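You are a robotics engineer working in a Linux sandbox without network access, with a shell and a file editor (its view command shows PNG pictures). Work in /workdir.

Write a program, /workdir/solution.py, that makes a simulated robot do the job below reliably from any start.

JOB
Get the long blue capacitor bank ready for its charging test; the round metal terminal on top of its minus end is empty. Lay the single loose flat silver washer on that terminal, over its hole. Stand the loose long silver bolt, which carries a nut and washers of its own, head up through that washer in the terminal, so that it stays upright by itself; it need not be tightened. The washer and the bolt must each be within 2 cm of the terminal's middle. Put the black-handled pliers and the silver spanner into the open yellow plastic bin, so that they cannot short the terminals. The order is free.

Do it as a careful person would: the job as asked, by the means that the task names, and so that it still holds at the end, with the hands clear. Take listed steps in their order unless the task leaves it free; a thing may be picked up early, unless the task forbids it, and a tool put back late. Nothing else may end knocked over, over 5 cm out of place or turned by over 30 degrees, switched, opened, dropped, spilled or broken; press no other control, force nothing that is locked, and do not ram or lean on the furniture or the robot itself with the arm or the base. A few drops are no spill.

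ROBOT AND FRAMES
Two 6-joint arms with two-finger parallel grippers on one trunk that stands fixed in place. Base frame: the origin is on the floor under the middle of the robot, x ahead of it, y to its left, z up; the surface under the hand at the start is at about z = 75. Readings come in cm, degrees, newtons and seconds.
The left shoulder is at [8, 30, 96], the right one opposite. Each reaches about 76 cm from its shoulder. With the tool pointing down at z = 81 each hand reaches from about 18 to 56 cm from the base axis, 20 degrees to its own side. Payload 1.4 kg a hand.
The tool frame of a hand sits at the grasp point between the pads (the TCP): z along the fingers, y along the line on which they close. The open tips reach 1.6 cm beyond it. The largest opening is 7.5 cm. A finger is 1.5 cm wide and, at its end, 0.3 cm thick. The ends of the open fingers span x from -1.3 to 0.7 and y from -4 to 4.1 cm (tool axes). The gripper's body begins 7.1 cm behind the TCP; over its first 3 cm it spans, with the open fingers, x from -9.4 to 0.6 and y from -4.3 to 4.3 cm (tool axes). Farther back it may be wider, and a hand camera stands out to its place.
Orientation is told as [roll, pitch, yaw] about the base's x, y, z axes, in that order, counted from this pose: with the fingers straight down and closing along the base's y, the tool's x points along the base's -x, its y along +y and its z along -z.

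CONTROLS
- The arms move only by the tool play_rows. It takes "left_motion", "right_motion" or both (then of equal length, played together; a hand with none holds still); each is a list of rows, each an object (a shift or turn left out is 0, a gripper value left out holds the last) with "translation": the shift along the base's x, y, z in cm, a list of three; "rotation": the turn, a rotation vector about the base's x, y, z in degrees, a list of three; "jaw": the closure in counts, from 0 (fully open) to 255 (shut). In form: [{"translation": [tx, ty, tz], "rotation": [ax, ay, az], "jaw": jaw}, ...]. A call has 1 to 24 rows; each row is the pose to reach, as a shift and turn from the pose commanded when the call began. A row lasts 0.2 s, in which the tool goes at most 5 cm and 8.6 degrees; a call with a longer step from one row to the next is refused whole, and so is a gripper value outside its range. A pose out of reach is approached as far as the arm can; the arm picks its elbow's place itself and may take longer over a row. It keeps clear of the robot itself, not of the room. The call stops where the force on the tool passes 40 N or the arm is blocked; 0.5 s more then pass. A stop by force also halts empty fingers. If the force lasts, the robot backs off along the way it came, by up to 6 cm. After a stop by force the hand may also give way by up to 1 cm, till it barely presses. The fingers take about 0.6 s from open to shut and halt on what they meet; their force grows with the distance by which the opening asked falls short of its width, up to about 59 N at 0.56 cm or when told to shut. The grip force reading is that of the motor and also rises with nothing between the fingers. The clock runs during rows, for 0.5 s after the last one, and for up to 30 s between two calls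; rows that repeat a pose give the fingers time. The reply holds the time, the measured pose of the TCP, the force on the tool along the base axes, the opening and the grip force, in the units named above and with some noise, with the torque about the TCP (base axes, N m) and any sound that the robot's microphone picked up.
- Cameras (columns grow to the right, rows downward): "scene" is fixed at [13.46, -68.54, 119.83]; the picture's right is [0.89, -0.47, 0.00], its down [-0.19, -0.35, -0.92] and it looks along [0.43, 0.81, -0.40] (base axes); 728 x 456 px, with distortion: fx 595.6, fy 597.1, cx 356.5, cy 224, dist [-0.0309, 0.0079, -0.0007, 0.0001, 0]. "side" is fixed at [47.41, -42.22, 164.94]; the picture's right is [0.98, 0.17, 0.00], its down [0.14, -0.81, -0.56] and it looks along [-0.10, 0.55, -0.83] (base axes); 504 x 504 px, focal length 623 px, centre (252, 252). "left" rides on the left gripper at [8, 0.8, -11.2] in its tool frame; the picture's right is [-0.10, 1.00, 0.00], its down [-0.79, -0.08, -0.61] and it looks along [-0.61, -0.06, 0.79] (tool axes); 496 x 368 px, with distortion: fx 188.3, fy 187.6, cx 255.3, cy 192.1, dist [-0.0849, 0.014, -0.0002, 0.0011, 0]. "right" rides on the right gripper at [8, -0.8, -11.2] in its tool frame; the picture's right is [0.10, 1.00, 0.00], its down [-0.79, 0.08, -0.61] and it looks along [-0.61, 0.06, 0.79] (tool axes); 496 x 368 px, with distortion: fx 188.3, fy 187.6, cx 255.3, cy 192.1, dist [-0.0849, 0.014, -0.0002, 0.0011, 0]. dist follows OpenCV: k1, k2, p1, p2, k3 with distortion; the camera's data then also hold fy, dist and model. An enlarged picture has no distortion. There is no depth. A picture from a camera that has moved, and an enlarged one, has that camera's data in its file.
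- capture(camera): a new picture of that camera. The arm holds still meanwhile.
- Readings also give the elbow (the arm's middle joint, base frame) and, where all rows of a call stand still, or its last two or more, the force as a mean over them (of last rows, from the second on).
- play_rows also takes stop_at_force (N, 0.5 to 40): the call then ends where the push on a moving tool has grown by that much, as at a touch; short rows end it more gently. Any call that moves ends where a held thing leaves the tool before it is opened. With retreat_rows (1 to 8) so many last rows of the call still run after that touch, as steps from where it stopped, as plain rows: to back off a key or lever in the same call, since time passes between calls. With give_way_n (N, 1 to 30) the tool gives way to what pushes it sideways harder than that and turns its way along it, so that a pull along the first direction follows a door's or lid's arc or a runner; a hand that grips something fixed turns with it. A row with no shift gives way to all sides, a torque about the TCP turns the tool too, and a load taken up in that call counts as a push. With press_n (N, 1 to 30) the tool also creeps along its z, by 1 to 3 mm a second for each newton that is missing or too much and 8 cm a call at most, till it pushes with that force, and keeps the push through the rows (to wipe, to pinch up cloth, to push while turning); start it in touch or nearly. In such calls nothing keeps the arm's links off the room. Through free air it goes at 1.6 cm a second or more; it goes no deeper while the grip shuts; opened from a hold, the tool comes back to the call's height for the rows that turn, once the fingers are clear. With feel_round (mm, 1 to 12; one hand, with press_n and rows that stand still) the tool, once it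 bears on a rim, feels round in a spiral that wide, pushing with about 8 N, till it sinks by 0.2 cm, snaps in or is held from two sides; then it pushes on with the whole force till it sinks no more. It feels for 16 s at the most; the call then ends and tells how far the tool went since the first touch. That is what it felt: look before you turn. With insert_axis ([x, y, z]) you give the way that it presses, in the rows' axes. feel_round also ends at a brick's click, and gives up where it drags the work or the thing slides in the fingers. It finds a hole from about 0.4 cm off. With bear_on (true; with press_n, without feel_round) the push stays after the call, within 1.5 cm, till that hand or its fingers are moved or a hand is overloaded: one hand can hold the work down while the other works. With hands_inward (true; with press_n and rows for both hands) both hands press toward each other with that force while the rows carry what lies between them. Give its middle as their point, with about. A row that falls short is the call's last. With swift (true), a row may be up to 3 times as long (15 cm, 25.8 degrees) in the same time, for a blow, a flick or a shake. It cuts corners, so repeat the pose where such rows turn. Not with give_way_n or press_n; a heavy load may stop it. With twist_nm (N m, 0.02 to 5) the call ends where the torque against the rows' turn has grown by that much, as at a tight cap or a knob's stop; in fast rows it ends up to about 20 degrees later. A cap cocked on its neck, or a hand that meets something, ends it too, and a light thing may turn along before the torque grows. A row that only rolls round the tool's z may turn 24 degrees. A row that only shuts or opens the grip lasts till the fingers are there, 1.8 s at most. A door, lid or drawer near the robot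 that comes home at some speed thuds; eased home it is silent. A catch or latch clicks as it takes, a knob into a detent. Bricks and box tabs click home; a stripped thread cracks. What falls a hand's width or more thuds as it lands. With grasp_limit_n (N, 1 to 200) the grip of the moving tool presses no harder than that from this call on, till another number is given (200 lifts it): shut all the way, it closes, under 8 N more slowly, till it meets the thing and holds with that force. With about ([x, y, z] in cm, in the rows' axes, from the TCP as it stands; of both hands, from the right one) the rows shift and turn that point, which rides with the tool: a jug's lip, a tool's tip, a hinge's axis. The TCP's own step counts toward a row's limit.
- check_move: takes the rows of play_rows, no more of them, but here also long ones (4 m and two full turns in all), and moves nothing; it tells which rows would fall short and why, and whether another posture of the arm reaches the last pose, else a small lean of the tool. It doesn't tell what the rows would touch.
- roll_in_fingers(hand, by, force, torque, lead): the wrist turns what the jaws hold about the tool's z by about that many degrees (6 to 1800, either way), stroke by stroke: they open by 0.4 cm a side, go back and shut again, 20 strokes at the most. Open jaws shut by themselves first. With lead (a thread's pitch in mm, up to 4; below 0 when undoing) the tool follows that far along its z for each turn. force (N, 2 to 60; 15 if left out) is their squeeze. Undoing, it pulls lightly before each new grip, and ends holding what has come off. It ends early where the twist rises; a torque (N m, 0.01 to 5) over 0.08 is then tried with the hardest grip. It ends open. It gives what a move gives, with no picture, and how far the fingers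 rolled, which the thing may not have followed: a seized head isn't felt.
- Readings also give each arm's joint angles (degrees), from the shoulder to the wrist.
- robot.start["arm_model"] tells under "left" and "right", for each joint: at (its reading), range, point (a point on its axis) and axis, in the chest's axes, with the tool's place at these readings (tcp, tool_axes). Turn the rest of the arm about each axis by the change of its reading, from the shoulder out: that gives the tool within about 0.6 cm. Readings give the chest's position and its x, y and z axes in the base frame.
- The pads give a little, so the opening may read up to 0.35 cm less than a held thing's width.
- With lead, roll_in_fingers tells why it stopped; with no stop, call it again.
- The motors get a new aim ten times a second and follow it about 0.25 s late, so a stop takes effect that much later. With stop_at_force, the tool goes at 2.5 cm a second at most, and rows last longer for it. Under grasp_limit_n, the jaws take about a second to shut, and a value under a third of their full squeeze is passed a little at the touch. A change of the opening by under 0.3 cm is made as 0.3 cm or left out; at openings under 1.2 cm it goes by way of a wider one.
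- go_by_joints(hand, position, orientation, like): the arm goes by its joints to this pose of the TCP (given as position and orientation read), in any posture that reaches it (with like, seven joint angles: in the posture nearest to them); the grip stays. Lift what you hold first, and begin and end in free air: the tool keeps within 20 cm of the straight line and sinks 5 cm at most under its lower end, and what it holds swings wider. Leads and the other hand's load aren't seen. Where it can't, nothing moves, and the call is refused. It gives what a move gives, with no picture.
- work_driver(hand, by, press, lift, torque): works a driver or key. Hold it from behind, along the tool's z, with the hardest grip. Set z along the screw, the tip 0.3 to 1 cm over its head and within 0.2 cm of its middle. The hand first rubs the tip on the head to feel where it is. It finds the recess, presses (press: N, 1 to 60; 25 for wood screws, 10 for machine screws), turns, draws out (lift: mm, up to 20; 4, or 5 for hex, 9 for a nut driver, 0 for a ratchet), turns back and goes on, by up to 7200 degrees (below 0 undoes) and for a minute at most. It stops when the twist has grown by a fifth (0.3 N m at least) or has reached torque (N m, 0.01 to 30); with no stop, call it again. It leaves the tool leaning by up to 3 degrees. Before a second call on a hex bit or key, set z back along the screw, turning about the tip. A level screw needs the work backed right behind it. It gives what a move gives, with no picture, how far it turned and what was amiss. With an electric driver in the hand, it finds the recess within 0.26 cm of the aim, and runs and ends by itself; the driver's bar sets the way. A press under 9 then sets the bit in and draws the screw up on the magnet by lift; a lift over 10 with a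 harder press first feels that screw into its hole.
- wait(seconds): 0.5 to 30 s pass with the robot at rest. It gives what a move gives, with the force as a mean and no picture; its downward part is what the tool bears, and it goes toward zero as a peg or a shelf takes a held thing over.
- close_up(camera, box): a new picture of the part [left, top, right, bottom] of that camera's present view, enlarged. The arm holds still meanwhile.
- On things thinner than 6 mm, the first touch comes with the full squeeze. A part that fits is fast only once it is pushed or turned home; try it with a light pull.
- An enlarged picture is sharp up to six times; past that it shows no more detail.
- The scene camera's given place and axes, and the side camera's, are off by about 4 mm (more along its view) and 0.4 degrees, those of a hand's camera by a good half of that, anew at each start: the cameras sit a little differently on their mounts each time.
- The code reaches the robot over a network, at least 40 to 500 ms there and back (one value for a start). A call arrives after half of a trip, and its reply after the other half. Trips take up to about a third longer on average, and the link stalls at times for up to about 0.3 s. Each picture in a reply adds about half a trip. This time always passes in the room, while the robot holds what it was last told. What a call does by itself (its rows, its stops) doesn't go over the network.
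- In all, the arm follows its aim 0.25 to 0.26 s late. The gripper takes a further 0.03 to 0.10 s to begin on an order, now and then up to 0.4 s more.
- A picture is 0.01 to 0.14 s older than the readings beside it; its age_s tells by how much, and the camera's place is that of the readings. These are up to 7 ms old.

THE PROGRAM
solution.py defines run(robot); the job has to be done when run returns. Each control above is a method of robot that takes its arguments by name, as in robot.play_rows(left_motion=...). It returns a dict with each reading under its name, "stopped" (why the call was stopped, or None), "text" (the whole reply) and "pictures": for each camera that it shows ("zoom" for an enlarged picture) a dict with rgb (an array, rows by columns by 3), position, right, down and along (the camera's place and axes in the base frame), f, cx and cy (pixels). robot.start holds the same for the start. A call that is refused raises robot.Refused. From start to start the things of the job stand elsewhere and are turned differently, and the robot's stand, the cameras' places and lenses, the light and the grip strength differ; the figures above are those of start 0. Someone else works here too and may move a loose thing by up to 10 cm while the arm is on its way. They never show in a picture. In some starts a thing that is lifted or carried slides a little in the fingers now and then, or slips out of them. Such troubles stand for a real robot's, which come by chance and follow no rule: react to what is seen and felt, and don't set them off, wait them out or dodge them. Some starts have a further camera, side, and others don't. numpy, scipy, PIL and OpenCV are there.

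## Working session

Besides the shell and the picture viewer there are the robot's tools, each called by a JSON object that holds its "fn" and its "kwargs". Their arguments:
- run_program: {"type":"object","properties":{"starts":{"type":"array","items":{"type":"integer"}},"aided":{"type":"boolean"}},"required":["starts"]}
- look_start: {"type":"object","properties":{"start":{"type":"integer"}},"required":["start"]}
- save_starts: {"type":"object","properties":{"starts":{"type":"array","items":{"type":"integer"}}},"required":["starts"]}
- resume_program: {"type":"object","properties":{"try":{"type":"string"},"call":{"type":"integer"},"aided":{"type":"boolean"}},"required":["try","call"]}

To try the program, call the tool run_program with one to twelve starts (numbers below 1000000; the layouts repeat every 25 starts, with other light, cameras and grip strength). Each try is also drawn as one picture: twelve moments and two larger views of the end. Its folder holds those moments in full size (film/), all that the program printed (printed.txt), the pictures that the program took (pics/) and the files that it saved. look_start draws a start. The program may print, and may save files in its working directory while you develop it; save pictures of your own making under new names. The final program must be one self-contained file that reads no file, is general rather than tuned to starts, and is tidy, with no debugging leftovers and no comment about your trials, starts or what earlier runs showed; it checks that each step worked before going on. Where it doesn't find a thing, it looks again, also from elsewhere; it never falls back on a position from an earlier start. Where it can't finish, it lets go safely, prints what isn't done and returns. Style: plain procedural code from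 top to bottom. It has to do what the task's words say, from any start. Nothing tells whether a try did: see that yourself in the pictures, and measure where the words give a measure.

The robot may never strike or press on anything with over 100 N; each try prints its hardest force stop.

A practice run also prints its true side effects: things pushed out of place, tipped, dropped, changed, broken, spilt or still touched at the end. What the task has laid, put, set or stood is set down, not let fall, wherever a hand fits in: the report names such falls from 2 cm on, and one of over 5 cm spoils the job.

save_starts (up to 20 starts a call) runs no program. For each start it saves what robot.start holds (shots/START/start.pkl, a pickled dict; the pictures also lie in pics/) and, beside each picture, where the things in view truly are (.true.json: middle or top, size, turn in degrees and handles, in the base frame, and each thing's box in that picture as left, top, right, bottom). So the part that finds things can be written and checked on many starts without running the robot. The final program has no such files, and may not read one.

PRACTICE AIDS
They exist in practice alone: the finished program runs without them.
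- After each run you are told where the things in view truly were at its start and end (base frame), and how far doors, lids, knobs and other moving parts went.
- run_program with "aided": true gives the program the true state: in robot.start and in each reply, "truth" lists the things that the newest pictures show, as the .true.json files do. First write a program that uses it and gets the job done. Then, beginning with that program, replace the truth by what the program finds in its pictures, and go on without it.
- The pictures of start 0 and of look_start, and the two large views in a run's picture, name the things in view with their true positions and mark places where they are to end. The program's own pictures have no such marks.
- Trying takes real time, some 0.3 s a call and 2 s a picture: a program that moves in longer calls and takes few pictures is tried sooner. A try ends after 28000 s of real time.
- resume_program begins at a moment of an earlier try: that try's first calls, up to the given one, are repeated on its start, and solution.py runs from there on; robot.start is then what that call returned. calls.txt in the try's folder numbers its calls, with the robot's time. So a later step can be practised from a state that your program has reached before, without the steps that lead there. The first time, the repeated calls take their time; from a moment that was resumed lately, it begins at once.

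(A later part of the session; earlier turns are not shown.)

View /tmp/scene0.png

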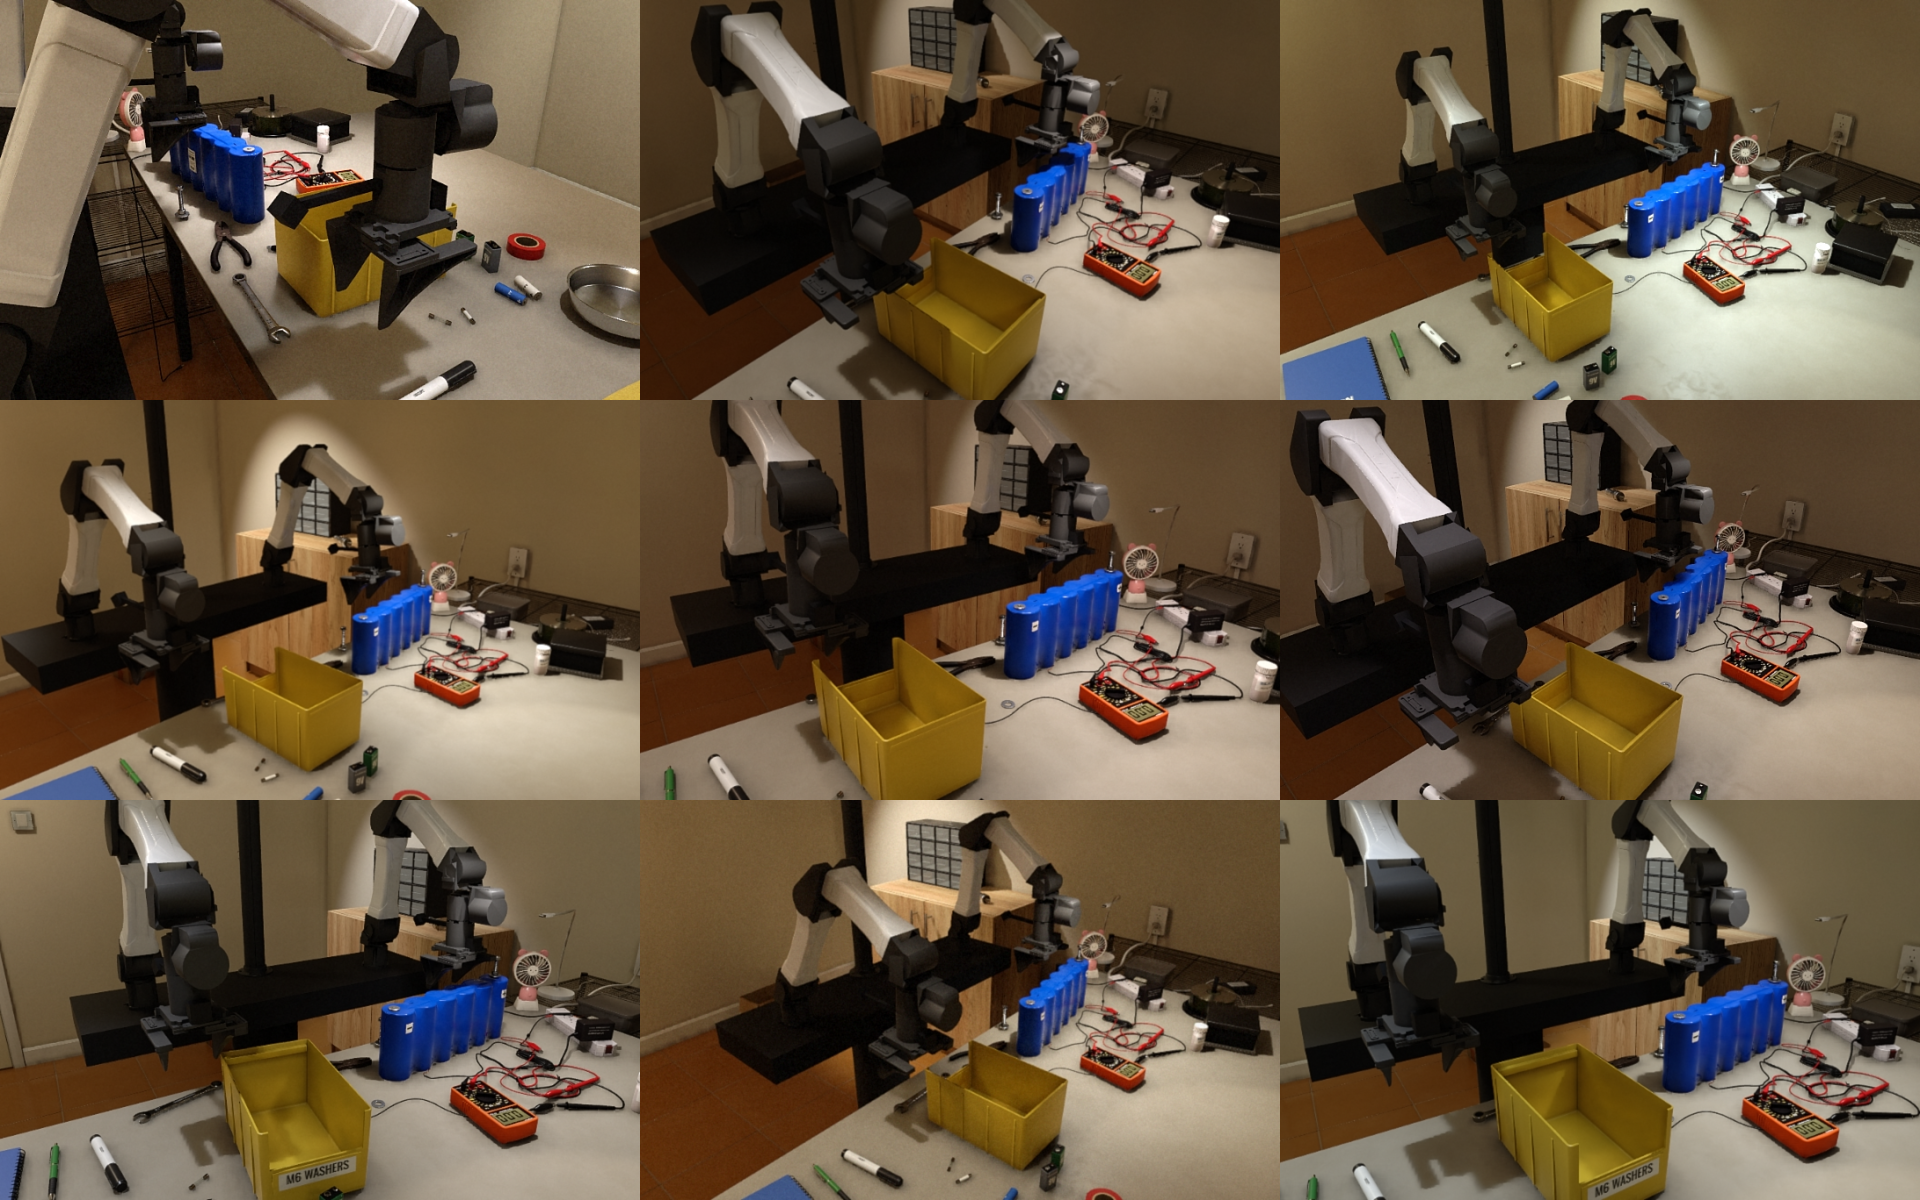

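```bash
cd /workdir; python3 -c "
import cv2,numpy as np,pickle
for k,rng in enumerate([range(0,12),range(12,24)]):
    ims=[cv2.resize(cv2.imread(f'shots/{s}/pics/000_side.png'),(480,480),interpolation=cv2.INTER_AREA) for s in rng]
    cv2.imwrite(f'/tmp/side{k}.png',np.vstack([np.hstack(ims[i*4:i*4+4]) for i in range(3)]))
for s in range(25):
    d=pickle.load(open(f'shots/{s}/start.pkl','rb'))
    p=d['pictures']['side']; print(s,p['position'],p['along'],p['f'],p['rgb'].shape)
"
```

```text
0 [ 47.41 -42.22 164.94] [-0.098   0.554  -0.8267] 623.2 (504, 504, 3)
1 [ 95.33 -40.55 191.9 ] [-0.4697  0.335  -0.8168] 692.4 (504, 504, 3)
2 [ 89.12 -23.28 165.83] [-0.5024  0.2553 -0.8261] 526.9 (504, 504, 3)
3 [108.08 -42.77 184.77] [-0.5107  0.3792 -0.7716] 692.4 (504, 504, 3)
4 [122.54  11.43 189.97] [-0.6657 -0.0577 -0.744 ] 660.0 (504, 504, 3)
5 [104.98 -19.22 191.85] [-0.5638  0.181  -0.8058] 692.4 (504, 504, 3)
6 [ 61.9  -73.6  193.69] [-0.2875  0.4907 -0.8225] 692.4 (504, 504, 3)
7 [125.84 -38.3  175.49] [-0.6812  0.2817 -0.6757] 692.4 (504, 504, 3)
8 [ 72.95  63.46 155.66] [-0.3291 -0.5916 -0.736 ] 589.5 (504, 504, 3)
9 [ 80.98 -14.1  166.06] [-0.4924  0.2192 -0.8423] 491.4 (504, 504, 3)
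10 [ 76.45 -26.27 168.99] [-0.407   0.2587 -0.876 ] 497.3 (504, 504, 3)
11 [ 85.54  62.18 150.37] [-0.516  -0.55   -0.6566] 480.4 (504, 504, 3)
12 [ 71.8  -29.91 166.01] [-0.3843  0.3698 -0.8459] 528.8 (504, 504, 3)
13 [ 88.67  -5.45 164.27] [-0.6043  0.0836 -0.7924] 617.7 (504, 504, 3)
14 [ 86.48 -12.65 167.41] [-0.4804  0.2037 -0.8531] 532.9 (504, 504, 3)
15 [ 80.53  70.22 145.87] [-0.4295 -0.6646 -0.6114] 557.6 (504, 504, 3)
16 [ 89.72 -11.79 162.08] [-0.6051  0.1456 -0.7827] 575.6 (504, 504, 3)
17 [105.23 -11.48 156.04] [-0.694   0.126  -0.7089] 581.4 (504, 504, 3)
18 [ 70.6   68.28 155.26] [-0.2949 -0.6324 -0.7163] 596.5 (504, 504, 3)
19 [ 90.35  37.5  158.13] [-0.6543 -0.2848 -0.7005] 432.2 (504, 504, 3)
20 [ 83.21 -38.92 156.54] [-0.4851  0.4172 -0.7685] 514.0 (504, 504, 3)
21 [ -2.53 -31.44 168.44] [ 0.4042  0.3332 -0.8518] 553.8 (504, 504, 3)
22 [104.55 -44.74 180.15] [-0.5382  0.423  -0.729 ] 692.4 (504, 504, 3)
23 [ 68.9  -31.45 168.63] [-0.3519  0.3163 -0.881 ] 489.8 (504, 504, 3)
24 [ 85.08  61.42 145.37] [-0.5611 -0.5851 -0.5855] 483.3 (504, 504, 3)
```

View /tmp/side0.png

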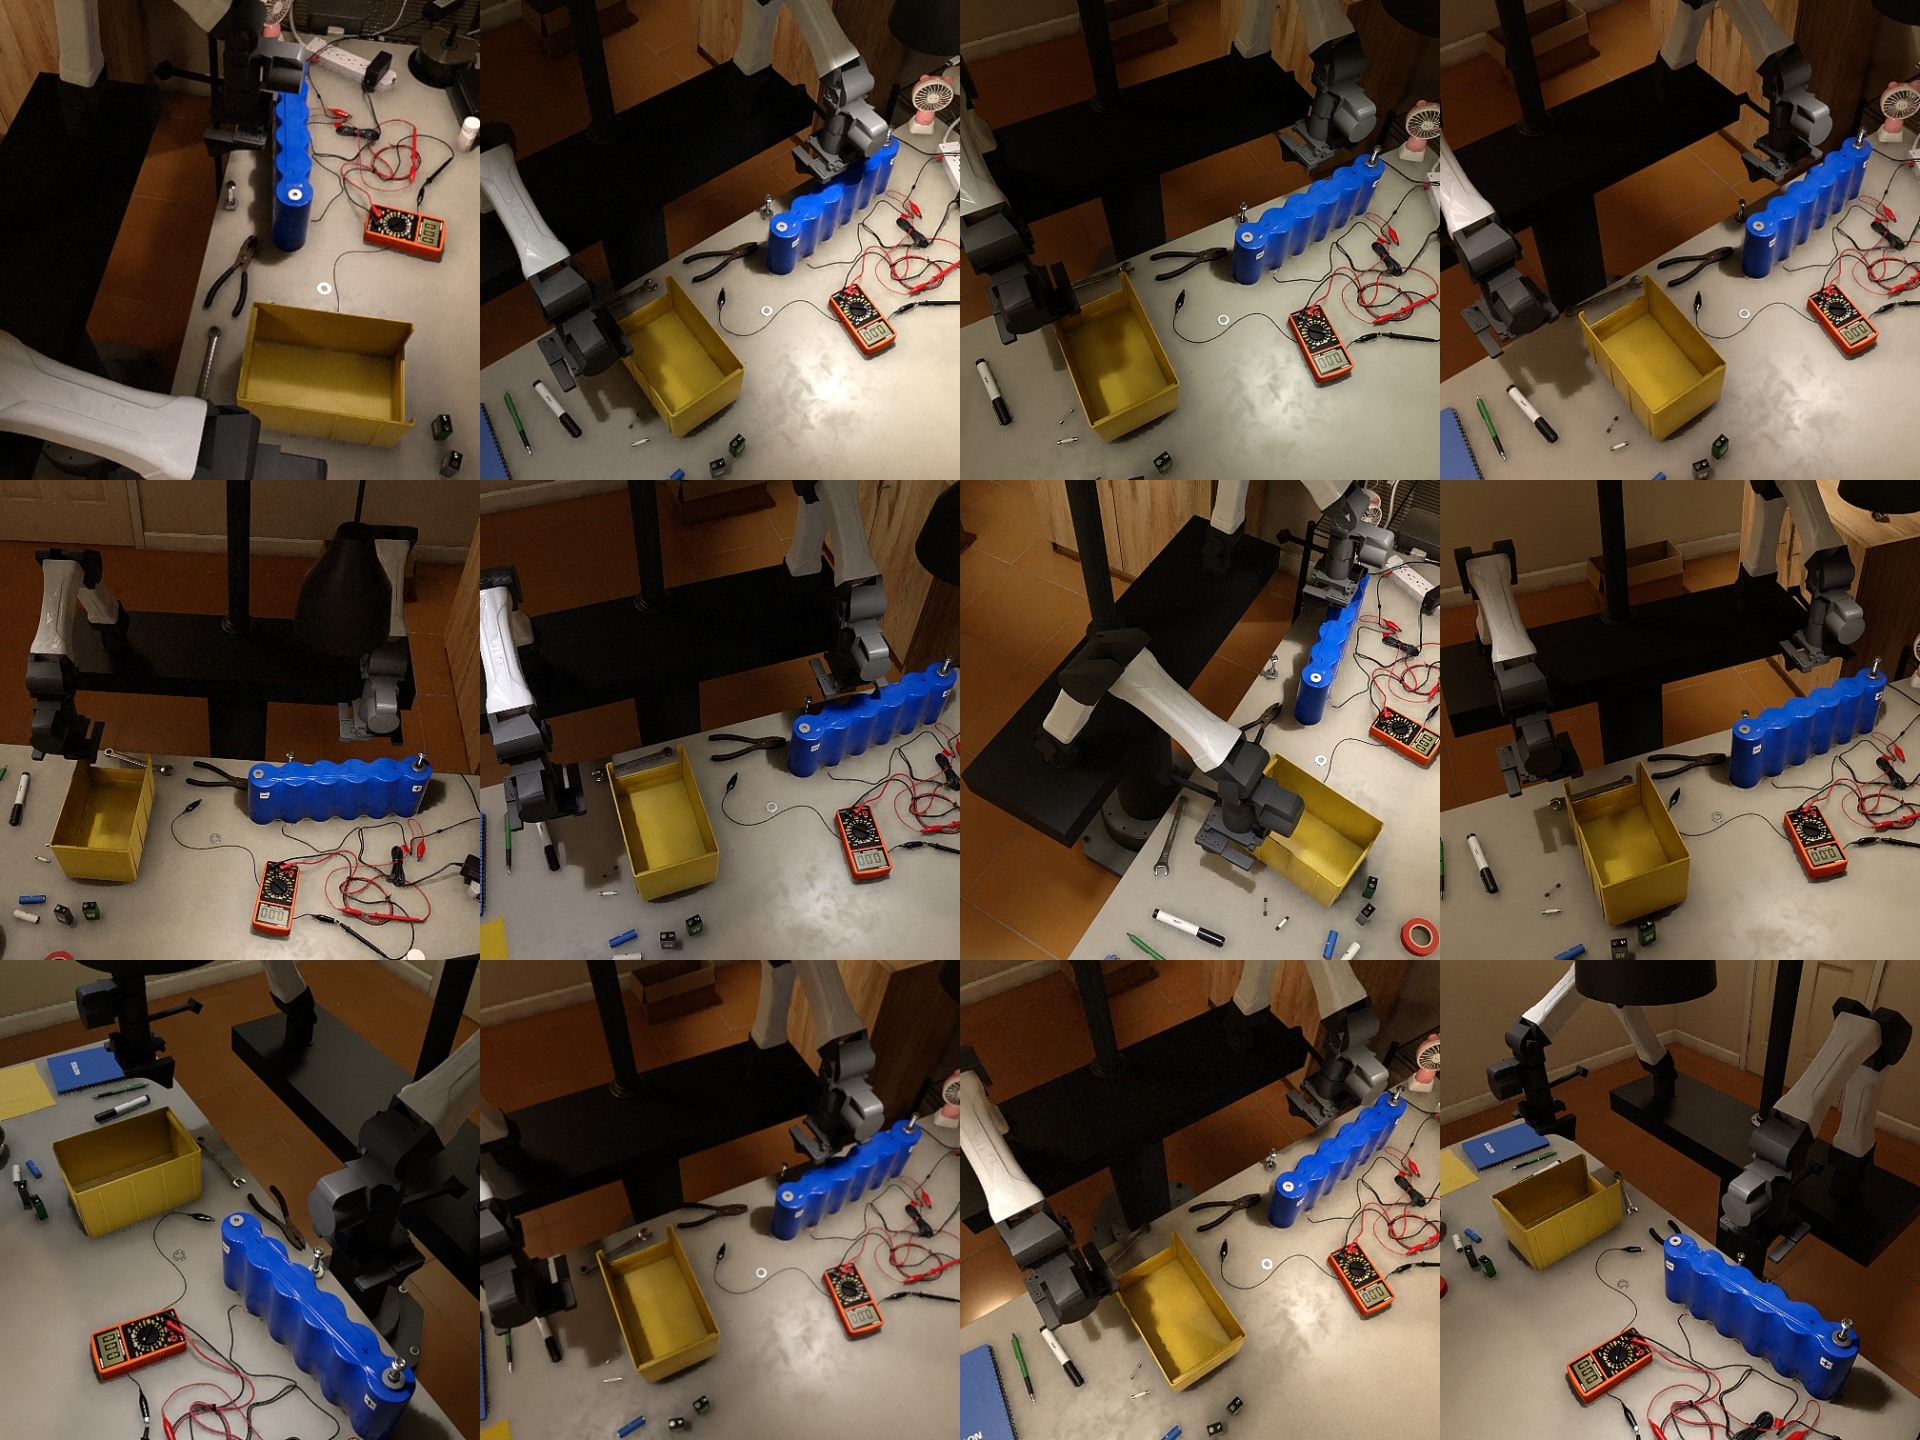

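```bash
cd /workdir; cat > solution.py <<'E'
import numpy as np
def proj(p,X):
    d=np.array(X)-p['position']; z=d@p['along']
    return p['cx']+p['f']*(d@p['right'])/z, p['cy']+p['f']*(d@p['down'])/z
def run(robot):
    print(dir(robot))
    s=robot.start
    for cam,X,h in [('scene',[34,25,78.4],30),('scene',[45.8,18.2,89],25),('side',[34,25,78.4],25),('side',[45.8,18.2,89],20),('side',[53,10,75],25),('left',[34,25,78.4],30),('left',[30.7,29.9,88.4],70)]:
        u,v=proj(s['pictures'][cam],X)
        r=robot.close_up(camera=cam,box=[int(u-h),int(v-h),int(u+h),int(v+h)])
        print(r['text'])
        print({k:({a:(b if a!='rgb' else b.shape) for a,b in p.items()}) for k,p in r['pictures'].items()}, list(r))
    r=robot.play_rows(left_motion=[{'translation':[0,0,2]},{'translation':[0,0,4]}])
    print(r['text']); print(list(r), list(r['pictures']))
    r=robot.capture(camera='left')
    print(r['text']); print(list(r), list(r['pictures']))
    r=robot.wait(seconds=0.5)
    print(r['text']); print(list(r))
    r=robot.check_move(left_motion=[{'translation':[0,0,2]},{'translation':[60,0,4]}])
    print(r['text']); print(list(r))
    print(s.get('truth'))
E
```

```text
(no output)
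```

{"fn": "run_program", "kwargs": {"starts": [0], "aided": true}}

```text
start 0: the program ran to its end; ended at 8 s after 11 calls; force stops 0; side effects: none; picture: runs/003_start0/film.png
truly, at the start (base frame, cm): washer middle [53.0, 10.0, 75.1], turned -90.0 degrees; supercapacitor bank middle [43.5, 34.9, 82.1], turned -82.0 degrees; minus terminal bolt middle [34.0, 25.0, 78.4], turned -90.0 degrees; pliers middle [38.8, 10.1, 75.6], turned 81.0 degrees; parts bin middle [53.9, -8.2, 81.2], turned 91.0 degrees; spanner middle [36.0, -9.0, 75.4], turned -90.0 degrees; minus terminal nut middle [34.0, 25.0, 76.5], turned to 90.0 degrees (shut 0.0, open 12470.0); minus terminal washer middle [34.0, 25.0, 75.8], slid to -0.02 (shut 0.0, open 4.3); marker pen middle [47.0, -34.0, 75.9], turned 7.0 degrees; pen middle [45.0, -41.0, 75.5], turned -6.0 degrees; glass fuse middle [57.0, -23.5, 75.3], turned -65.0 degrees; plus terminal washer middle [41.3, 50.6, 89.4], slid to -0.0 (shut 0.0, open 2.7); plus spring washer middle [41.3, 50.6, 89.6], slid to 0.03 (shut 0.0, open 2.8); plus terminal nut middle [41.3, 50.6, 90.0], turned to 90.0 degrees (shut 0.0, open 7862.0); plus terminal bolt middle [41.3, 50.6, 91.1], turned -82.0 degrees; pliers handle middle [36.7, 10.3, 75.6], turned to 5.0 degrees (shut 0.0, open 34.0)
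truly, at the end (base frame, cm): washer middle [53.0, 10.0, 75.1], turned -90.0 degrees; supercapacitor bank middle [43.5, 34.9, 82.1], turned -82.0 degrees; minus terminal bolt middle [34.0, 25.0, 78.4], turned -90.0 degrees; pliers middle [38.8, 10.1, 75.6], turned 81.0 degrees; parts bin middle [53.9, -8.2, 81.2], turned 91.0 degrees; spanner middle [36.0, -9.0, 75.4], turned -90.0 degrees; marker pen middle [47.0, -34.0, 75.9], turned 7.0 degrees; minus terminal nut middle [34.0, 25.0, 76.5], turned to 90.0 degrees (shut 0.0, open 12470.0); minus spring washer middle [34.0, 25.0, 76.1], slid to 0.03 (shut 0.0, open 4.4); minus terminal washer middle [34.0, 25.0, 75.8], slid to -0.02 (shut 0.0, open 4.3); pen middle [45.0, -41.0, 75.5], turned -6.0 degrees; glass fuse middle [57.0, -23.5, 75.3], turned -65.0 degrees; plus terminal bolt middle [41.3, 50.6, 91.1], turned -82.0 degrees; plus terminal nut middle [41.3, 50.6, 90.0], turned to 90.0 degrees (shut 0.0, open 7862.0); plus spring washer middle [41.3, 50.6, 89.6], slid to 0.03 (shut 0.0, open 2.8); plus terminal washer middle [41.3, 50.6, 89.4], slid to -0.0 (shut 0.0, open 2.7)
truly, parts that move: minus terminal nut turns from 0 (shut) to 12470 (open) degrees: 90 at the start, 90 to 90 on the way, 90 at the end; minus terminal washer slides from 0 (shut) to 43 (open) mm: -0.2 at the start, -0.2 to -0.2 on the way, -0.2 at the end; plus terminal washer slides from 0 (shut) to 27 (open) mm: -0 at the start, -0 to -0 on the way, -0 at the end; plus spring washer slides from 0 (shut) to 28 (open) mm: 0.3 at the start, 0.3 to 0.3 on the way, 0.3 at the end; plus terminal nut turns from 0 (shut) to 7862 (open) degrees: 90 at the start, 90 to 90 on the way, 90 at the end; pliers handle turns from 0 (shut) to 34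 (open) degrees: 5 at the start, 5 to 5 on the way, 5 at the end; minus spring washer slides from 0 (shut) to 44 (open) mm: 0.3 at the start, 0.3 to 0.3 on the way, 0.3 at the end
nd would fall short', 'truth', 'pictures']
[{'name': 'washer', 'centre': [53.0, 10.0, 75.1], 'size': [2.4, 2.4, 0.3], 'yaw': -90.0, 'tilt': 0, 'foot_top_z': [75.0, 75.3]}, {'name': 'supercapacitor bank', 'centre': [43.5, 34.9, 82.1], 'size': [37.4, 6.2, 14.3], 'yaw': -82.0, 'tilt': 0, 'foot_top_z': [75.0, 89.3]}, {'name': 'minus terminal bolt', 'centre': [34.0, 25.0, 78.4], 'size': [1.8, 1.8, 6.8], 'yaw': -90.0, 'tilt': 0, 'foot_top_z': [75.0, 81.8]}, {'name': 'pliers', 'centre': [38.8, 10.1, 75.6], 'size': [16.4, 4.1, 1.2], 'yaw': 81.0, 'tilt': 0, 'foot_top_z': [74.9, 76.2]}, {'name': 'parts bin', 'centre': [53.9, -8.2, 81.2], 'size': [15.0, 23.5, 12.5], 'yaw': 91.0, 'tilt': 0, 'foot_top_z': [75.0, 87.5], 'handles': [[65.3, -8.0, 81.5]]}, {'name': 'spanner', 'centre': [36.0, -9.0, 75.4], 'size': [17.4, 3.0, 0.9], 'yaw': -90.0, 'tilt': 1, 'foot_top_z': [74.8, 75.9], 'handles': [[35.9, -9.1, 75.4]]}, {'name': 'minus terminal nut', 'centre': [34.0, 25.0, 76.5], 'handles': [[34.0, 25.0, 76.5]], 'moves': 'turns', 'axis': [0.0, 0.0, 1.0], 'pivot': [34.0, 25.0, 75.8], 'now': 90.0, 'shut_open': [0.0, 12470.0]}, {'name': 'minus terminal washer', 'centre': [34.0, 25.0, 75.8], 'moves': 'slides', 'axis': [0.0, 0.0, 1.0], 'now': -0.02, 'shut_open': [0.0, 4.3]}, {'name': 'marker pen', 'centre': [47.0, -34.0, 75.9], 'size': [13.5, 2.0, 1.8], 'yaw': 7.0, 'tilt': 0, 'foot_top_z': [75.0, 76.8]}, {'name': 'pen', 'centre': [45.0, -41.0, 75.5], 'size': [14.2, 1.2, 1.0], 'yaw': -6.0, 'tilt': 0, 'foot_top_z': [75.0, 76.0]}, {'name': 'glass fuse', 'centre': [57.0, -23.5, 75.3], 'size': [3.2, 0.6, 0.6], 'yaw': -65.0,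 'tilt': 0, 'foot_top_z': [75.0, 75.6]}, {'name': 'plus terminal washer', 'centre': [41.3, 50.6, 89.4], 'moves': 'slides', 'axis': [0.0, 0.0, 1.0], 'now': -0.0, 'shut_open': [0.0, 2.7]}, {'name': 'plus spring washer', 'centre': [41.3, 50.6, 89.6], 'moves': 'slides', 'axis': [0.0, 0.0, 1.0], 'now': 0.03, 'shut_open': [0.0, 2.8]}, {'name': 'plus terminal nut', 'centre': [41.3, 50.6, 90.0], 'handles': [[41.3, 50.6, 90.0]], 'moves': 'turns', 'axis': [0.0, 0.0, 1.0], 'pivot': [41.3, 50.6, 89.3], 'now': 90.0, 'shut_open': [0.0, 7862.0]}, {'name': 'plus terminal bolt', 'centre': [41.3, 50.6, 91.1], 'size': [1.8, 1.8, 5.2], 'yaw': -82.0, 'tilt': 0, 'foot_top_z': [88.5, 93.7]}, {'name': 'pliers handle', 'centre': [36.7, 10.3, 75.6], 'handles': [[34.2, 5.7, 75.6]], 'moves': 'turns', 'axis': [0.0, -0.01, -1.0], 'pivot': [38.4, 13.4, 74.9], 'now': 5.0, 'shut_open': [0.0, 34.0]}]
```

```bash
cd /workdir; ls runs/003_start0 runs/003_start0/pics; cat runs/003_start0/calls.txt; cut -c1-900 runs/003_start0/printed.txt | head -120
mkdir -p tools; cat > tools/mont.py <<'E'
import sys,cv2,numpy as np
def mont(ims,cols,w,out,labels=None):
    o=[]
    h=max(int(i.shape[0]*w/i.shape[1]) for i in ims)
    h=min(h,int(w*1.2))
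    for k,i in enumerate(ims):
        s=min(w/i.shape[1],h/i.shape[0])
        r=cv2.resize(i,(int(i.shape[1]*s),int(i.shape[0]*s)),interpolation=cv2.INTER_AREA if s<1 else cv2.INTER_CUBIC)
        c=np.zeros((h,w,3),np.uint8); c[:r.shape[0],:r.shape[1]]=r
        if labels: cv2.putText(c,str(labels[k]),(3,14),0,0.45,(0,255,255),1,cv2.LINE_AA)
        o.append(c)
    while len(o)%cols: o.append(np.zeros_like(o[0]))
    cv2.imwrite(out,np.vstack([np.hstack(o[i:i+cols]) for i in range(0,len(o),cols)]))
if __name__=='__main__':
    out,cols,w=sys.argv[1],int(sys.argv[2]),int(sys.argv[3])
    fs=sys.argv[4:]
    mont([cv2.imread(f) for f in fs],cols,w,out,[f.replace('runs/','').replace('/pics/',' ')[-34:] for f in fs])
E
python3 tools/mont.py /tmp/m.png 4 450 runs/003_start0/pics/*zoom*.png
```

```text
runs/003_start0:
calls.txt
film
film.png
pics
printed.txt
solution.py

runs/003_start0/pics:
000_left.json
000_left.png
000_right.json
000_right.png
000_scene.json
000_scene.png
000_side.json
000_side.png
001_zoom.json
001_zoom.png
002_zoom.json
002_zoom.png
003_zoom.json
003_zoom.png
004_zoom.json
004_zoom.png
005_zoom.json
005_zoom.png
006_zoom.json
006_zoom.png
007_zoom.json
007_zoom.png
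010_left.json
010_left.png
1 0.2 s close_up
2 0.8 s close_up
3 1.4 s close_up
4 2.0 s close_up
5 2.5 s close_up
6 3.1 s close_up
7 3.7 s close_up
8 5.2 s play_rows
9 5.5 s capture
10 7.1 s wait
11 7.5 s check_move
['Refused', '__class__', '__copy__', '__deepcopy__', '__delattr__', '__dict__', '__dir__', '__doc__', '__eq__', '__firstlineno__', '__format__', '__ge__', '__getattr__', '__getattribute__', '__getstate__', '__gt__', '__hash__', '__init__', '__init_subclass__', '__le__', '__lt__', '__module__', '__ne__', '__new__', '__reduce__', '__reduce_ex__', '__repr__', '__setattr__', '__sizeof__', '__static_attributes__', '__str__', '__subclasshook__', '__weakref__', '_answer', '_n', 'start']
7.56 times; it has an f, cx and cy of its own
{'zoom': {'position': array([ 13.46, -68.54, 119.83]), 'right': array([ 0.8851, -0.4655,  0.    ]), 'down': array([-0.1865, -0.3546, -0.9162]), 'along': array([ 0.4265,  0.8109, -0.4007]), 'f': 4501.7, 'cx': 1496.5, 'cy': 188.5, 'age_s': 0.039, 'rgb': (453, 728, 3)}} ['stopped', 'text', '7.56 times; it has an f, cx and cy of its own', 'truth', 'pictures']
9.08 times; it has an f, cx and cy of its own
{'zoom': {'position': array([ 13.46, -68.54, 119.83]), 'right': array([ 0.8851, -0.4655,  0.    ]), 'down': array([-0.1865, -0.3546, -0.9162]), 'along': array([ 0.4265,  0.8109, -0.4007]), 'f': 5409.6, 'cx': 1032.0, 'cy': 707.2, 'age_s': 0.041, 'rgb': (453, 728, 3)}} ['stopped', 'text', '9.08 times; it has an f, cx and cy of its own', 'truth', 'pictures']
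10.08 times; it has an f, cx and cy of its own
{'zoom': {'position': array([ 47.41, -42.22, 164.94]), 'right': array([0.9847, 0.1742, 0.    ]), 'down': array([ 0.144 , -0.8141, -0.5626]), 'along': array([-0.098 ,  0.554 , -0.8267]), 'f': 6282.2, 'cx': 342.7, 'cy': 715.7, 'age_s': 0.043, 'rgb': (504, 504, 3)}} ['stopped', 'text', '10.08 times; it has an f, cx and cy of its own', 'truth', 'pictures']
12.60 times; it has an f, cx and cy of its own
{'zoom': {'position': array([ 47.41, -42.22, 164.94]), 'right': array([0.9847, 0.1742, 0.    ]), 'down': array([ 0.144 , -0.8141, -0.5626]), 'along': array([-0.098 ,  0.554 , -0.8267]), 'f': 7852.7, 'cx': -466.2, 'cy': 806.4, 'age_s': 0.046, 'rgb': (504, 504, 3)}} ['stopped', 'text', '12.60 times; it has an f, cx and cy of its own', 'truth', 'pictures']
10.08 times; it has an f, cx and cy of its own
{'zoom': {'position': array([ 47.41, -42.22, 164.94]), 'right': array([0.9847, 0.1742, 0.    ]), 'down': array([ 0.144 , -0.8141, -0.5626]), 'along': array([-0.098 ,  0.554 , -0.8267]), 'f': 6282.2, 'cx': -635.0, 'cy': -282.2, 'age_s': 0.014, 'rgb': (504, 504, 3)}} ['stopped', 'text', '10.08 times; it has an f, cx and cy of its own', 'truth', 'pictures']
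6.00 times; it has an f, cx and cy of its own
{'zoom': {'position': array([22.61, 30.69, 99.62]), 'right': array([ 1.057e-01,  9.944e-01, -9.000e-04]), 'down': array([ 0.7827, -0.0827,  0.6168]), 'along': array([ 0.6133, -0.0659, -0.7871]), 'f': 1130.4, 'cx': 463.8, 'cy': 362.9, 'age_s': 0.03, 'rgb': (369, 496, 3)}} ['stopped', 'text', '6.00 times; it has an f, cx and cy of its own', 'truth', 'pictures']
2.56 times; it has an f, cx and cy of its own
{'zoom': {'position': array([22.61, 30.69, 99.62]), 'right': array([ 1.057e-01,  9.944e-01, -9.000e-04]), 'down': array([ 0.7827, -0.0827,  0.6168]), 'along': array([ 0.6133, -0.0659, -0.7871]), 'f': 482.5, 'cx': 246.4, 'cy': 203.4, 'age_s': 0.032, 'rgb': (369, 496, 3)}} ['stopped', 'text', '2.56 times; it has an f, cx and cy of its own', 'truth', 'pictures']
t: 5.2
left_position: [30.42, 29.88, 92.02]
left_orientation: [-0.1, 0.3, -0.4]
left_ft_force: [0.5, -0.6, -1.2]
left_wrist_torque: [0.0, -0.04, 0.04]
left_width: 7.5
left_gripper_force: 0.0
left_joint angles: [0.3, 5.5, 0.0, 112.6, 62.2, 89.9, -0.1]
left_elbow: [10.5, 30.02, 122.3]
right_position: [39.69, -29.76, 88.42]
right_orientation: [0.3, 0.1, 0.6]
right_ft_force: [-0.1, -1.1, -0.5]
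right_wrist_torque: [0.0, -0.04, 0.02]
right_width: 7.5
right_gripper_force: 0.1
right_joint angles: [0.3, 26.8, 0.0, 93.3, 59.9, 89.7, -0.3]
right_elbow: [19.9, -29.9, 119.62]
left joints allow a turn about the tool's z of: [120.0, -120.0]
chest position: [-0.01, -0.01, 95.99]
chest axes: [[1.0, 0.0, 0.0], [0.0, 1.0, 0.0], [0.0, 0.0, 1.0]]
['stopped', 'text', 't', 'left_position', 'left_orientation', 'left_ft_force', 'left_wrist_torque', 'left_width', 'left_gripper_force', 'left_joint angles', 'left_elbow', 'right_position', 'right_orientation', 'right_ft_force', 'right_wrist_torque', 'right_width', 'right_gripper_force', 'right_joint angles', 'right_elbow', "left joints allow a turn about the tool's z of", 'chest position', 'chest axes', 'truth', 'pictures'] []
taken
['stopped', 'text', 'taken', 'truth', 'pictures'] ['left']
t: 7.1
left_position: [30.44, 29.88, 92.03]
left_orientation: [-0.1, 0.2, -0.4]
left_ft_force: [1.0, 0.1, -1.4]
left_mean force: [0.69, -0.16, -1.55]
left_wrist_torque: [0.0, -0.01, 0.0]
left_width: 7.5
left_gripper_force: 0.0
left_joint angles: [0.3, 5.4, 0.0, 112.6, 62.2, 89.9, -0.1]
left_elbow: [10.5, 30.02, 122.3]
right_position: [39.69, -29.76, 88.42]
right_orientation: [0.3, 0.1, 0.6]
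right_ft_force: [0.2, 0.5, 0.0]
right_mean force: [0.09, -0.02, -0.16]
right_wrist_torque: [0.01, 0.02, 0.0]
right_width: 7.5
right_gripper_force: 0.1
right_joint angles: [0.3, 26.8, 0.0, 93.3, 59.9, 89.7, -0.3]
right_elbow: [19.9, -29.9, 119.62]
chest position: [-0.01, -0.01, 95.99]
chest axes: [[1.0, 0.0, 0.0], [0.0, 1.0, 0.0], [0.0, 0.0, 1.0]]
['stopped', 'text', 't', 'left_position', 'left_orientation', 'left_ft_force', 'left_mean force', 'left_wrist_torque', 'left_width', 'left_gripper_force', 'left_joint angles', 'left_elbow', 'right_position', 'right_orientation', 'right_ft_force', 'right_mean force', 'right_wrist_torque', 'right_width', 'right_gripper_force', 'right_joint angles', 'right_elbow', 'chest position', 'chest axes', 'truth', 'pictures']
left hand would fall short: row 2 (row 2: joint 4 at its end (1 is at the shoulder); short by 42.5 cm and 0.0 degrees; no clear posture reaches the last pose from here)
['stopped', 'text', 'left hand would fall short', 'truth', 'pictures']
[{'name': 'washer', 'centre': [53.0, 10.0, 75.1], 'size': [2.4, 2.4, 0.3], 'yaw': -90.0, 'tilt': 0, 'foot_top_z': [75.0, 75.3]}, {'name': 'supercapacitor bank', 'centre': [43.5, 34.9, 82.1], 'size': [37.4, 6.2, 14.3], 'yaw': -82.0, 'tilt': 0, 'foot_top_z': [75.0, 89.3]}, {'name': 'minus terminal bolt', 'centre': [34.0, 25.0, 78.4], 'size': [1.8, 1.8, 6.8], 'yaw': -90.0, 'tilt': 0, 'foot_top_z': [75.0, 81.8]}, {'name': 'pliers', 'centre': [38.8, 10.1, 75.6], 'size': [16.4, 4.1, 1.2], 'yaw': 81.0, 'tilt': 0, 'foot_top_z': [74.9, 76.2]}, {'name': 'parts bin', 'centre': [53.9, -8.2, 81.2], 'size': [15.0, 23.5, 12.5], 'yaw': 91.0, 'tilt': 0, 'foot_top_z': [75.0, 87.5], 'handles': [[65.3, -8.0, 81.5]]}, {'name': 'spanner', 'centre': [36.0, -9.0, 75.4], 'size': [17.4, 3.0, 0.9], 'yaw': -90.0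, 'tilt': 1, 'foot_top_z': [74.8, 75.9], 'handles': [[35.9, -9.1, 75.4]]}, {'name': 'minus terminal nut',
```

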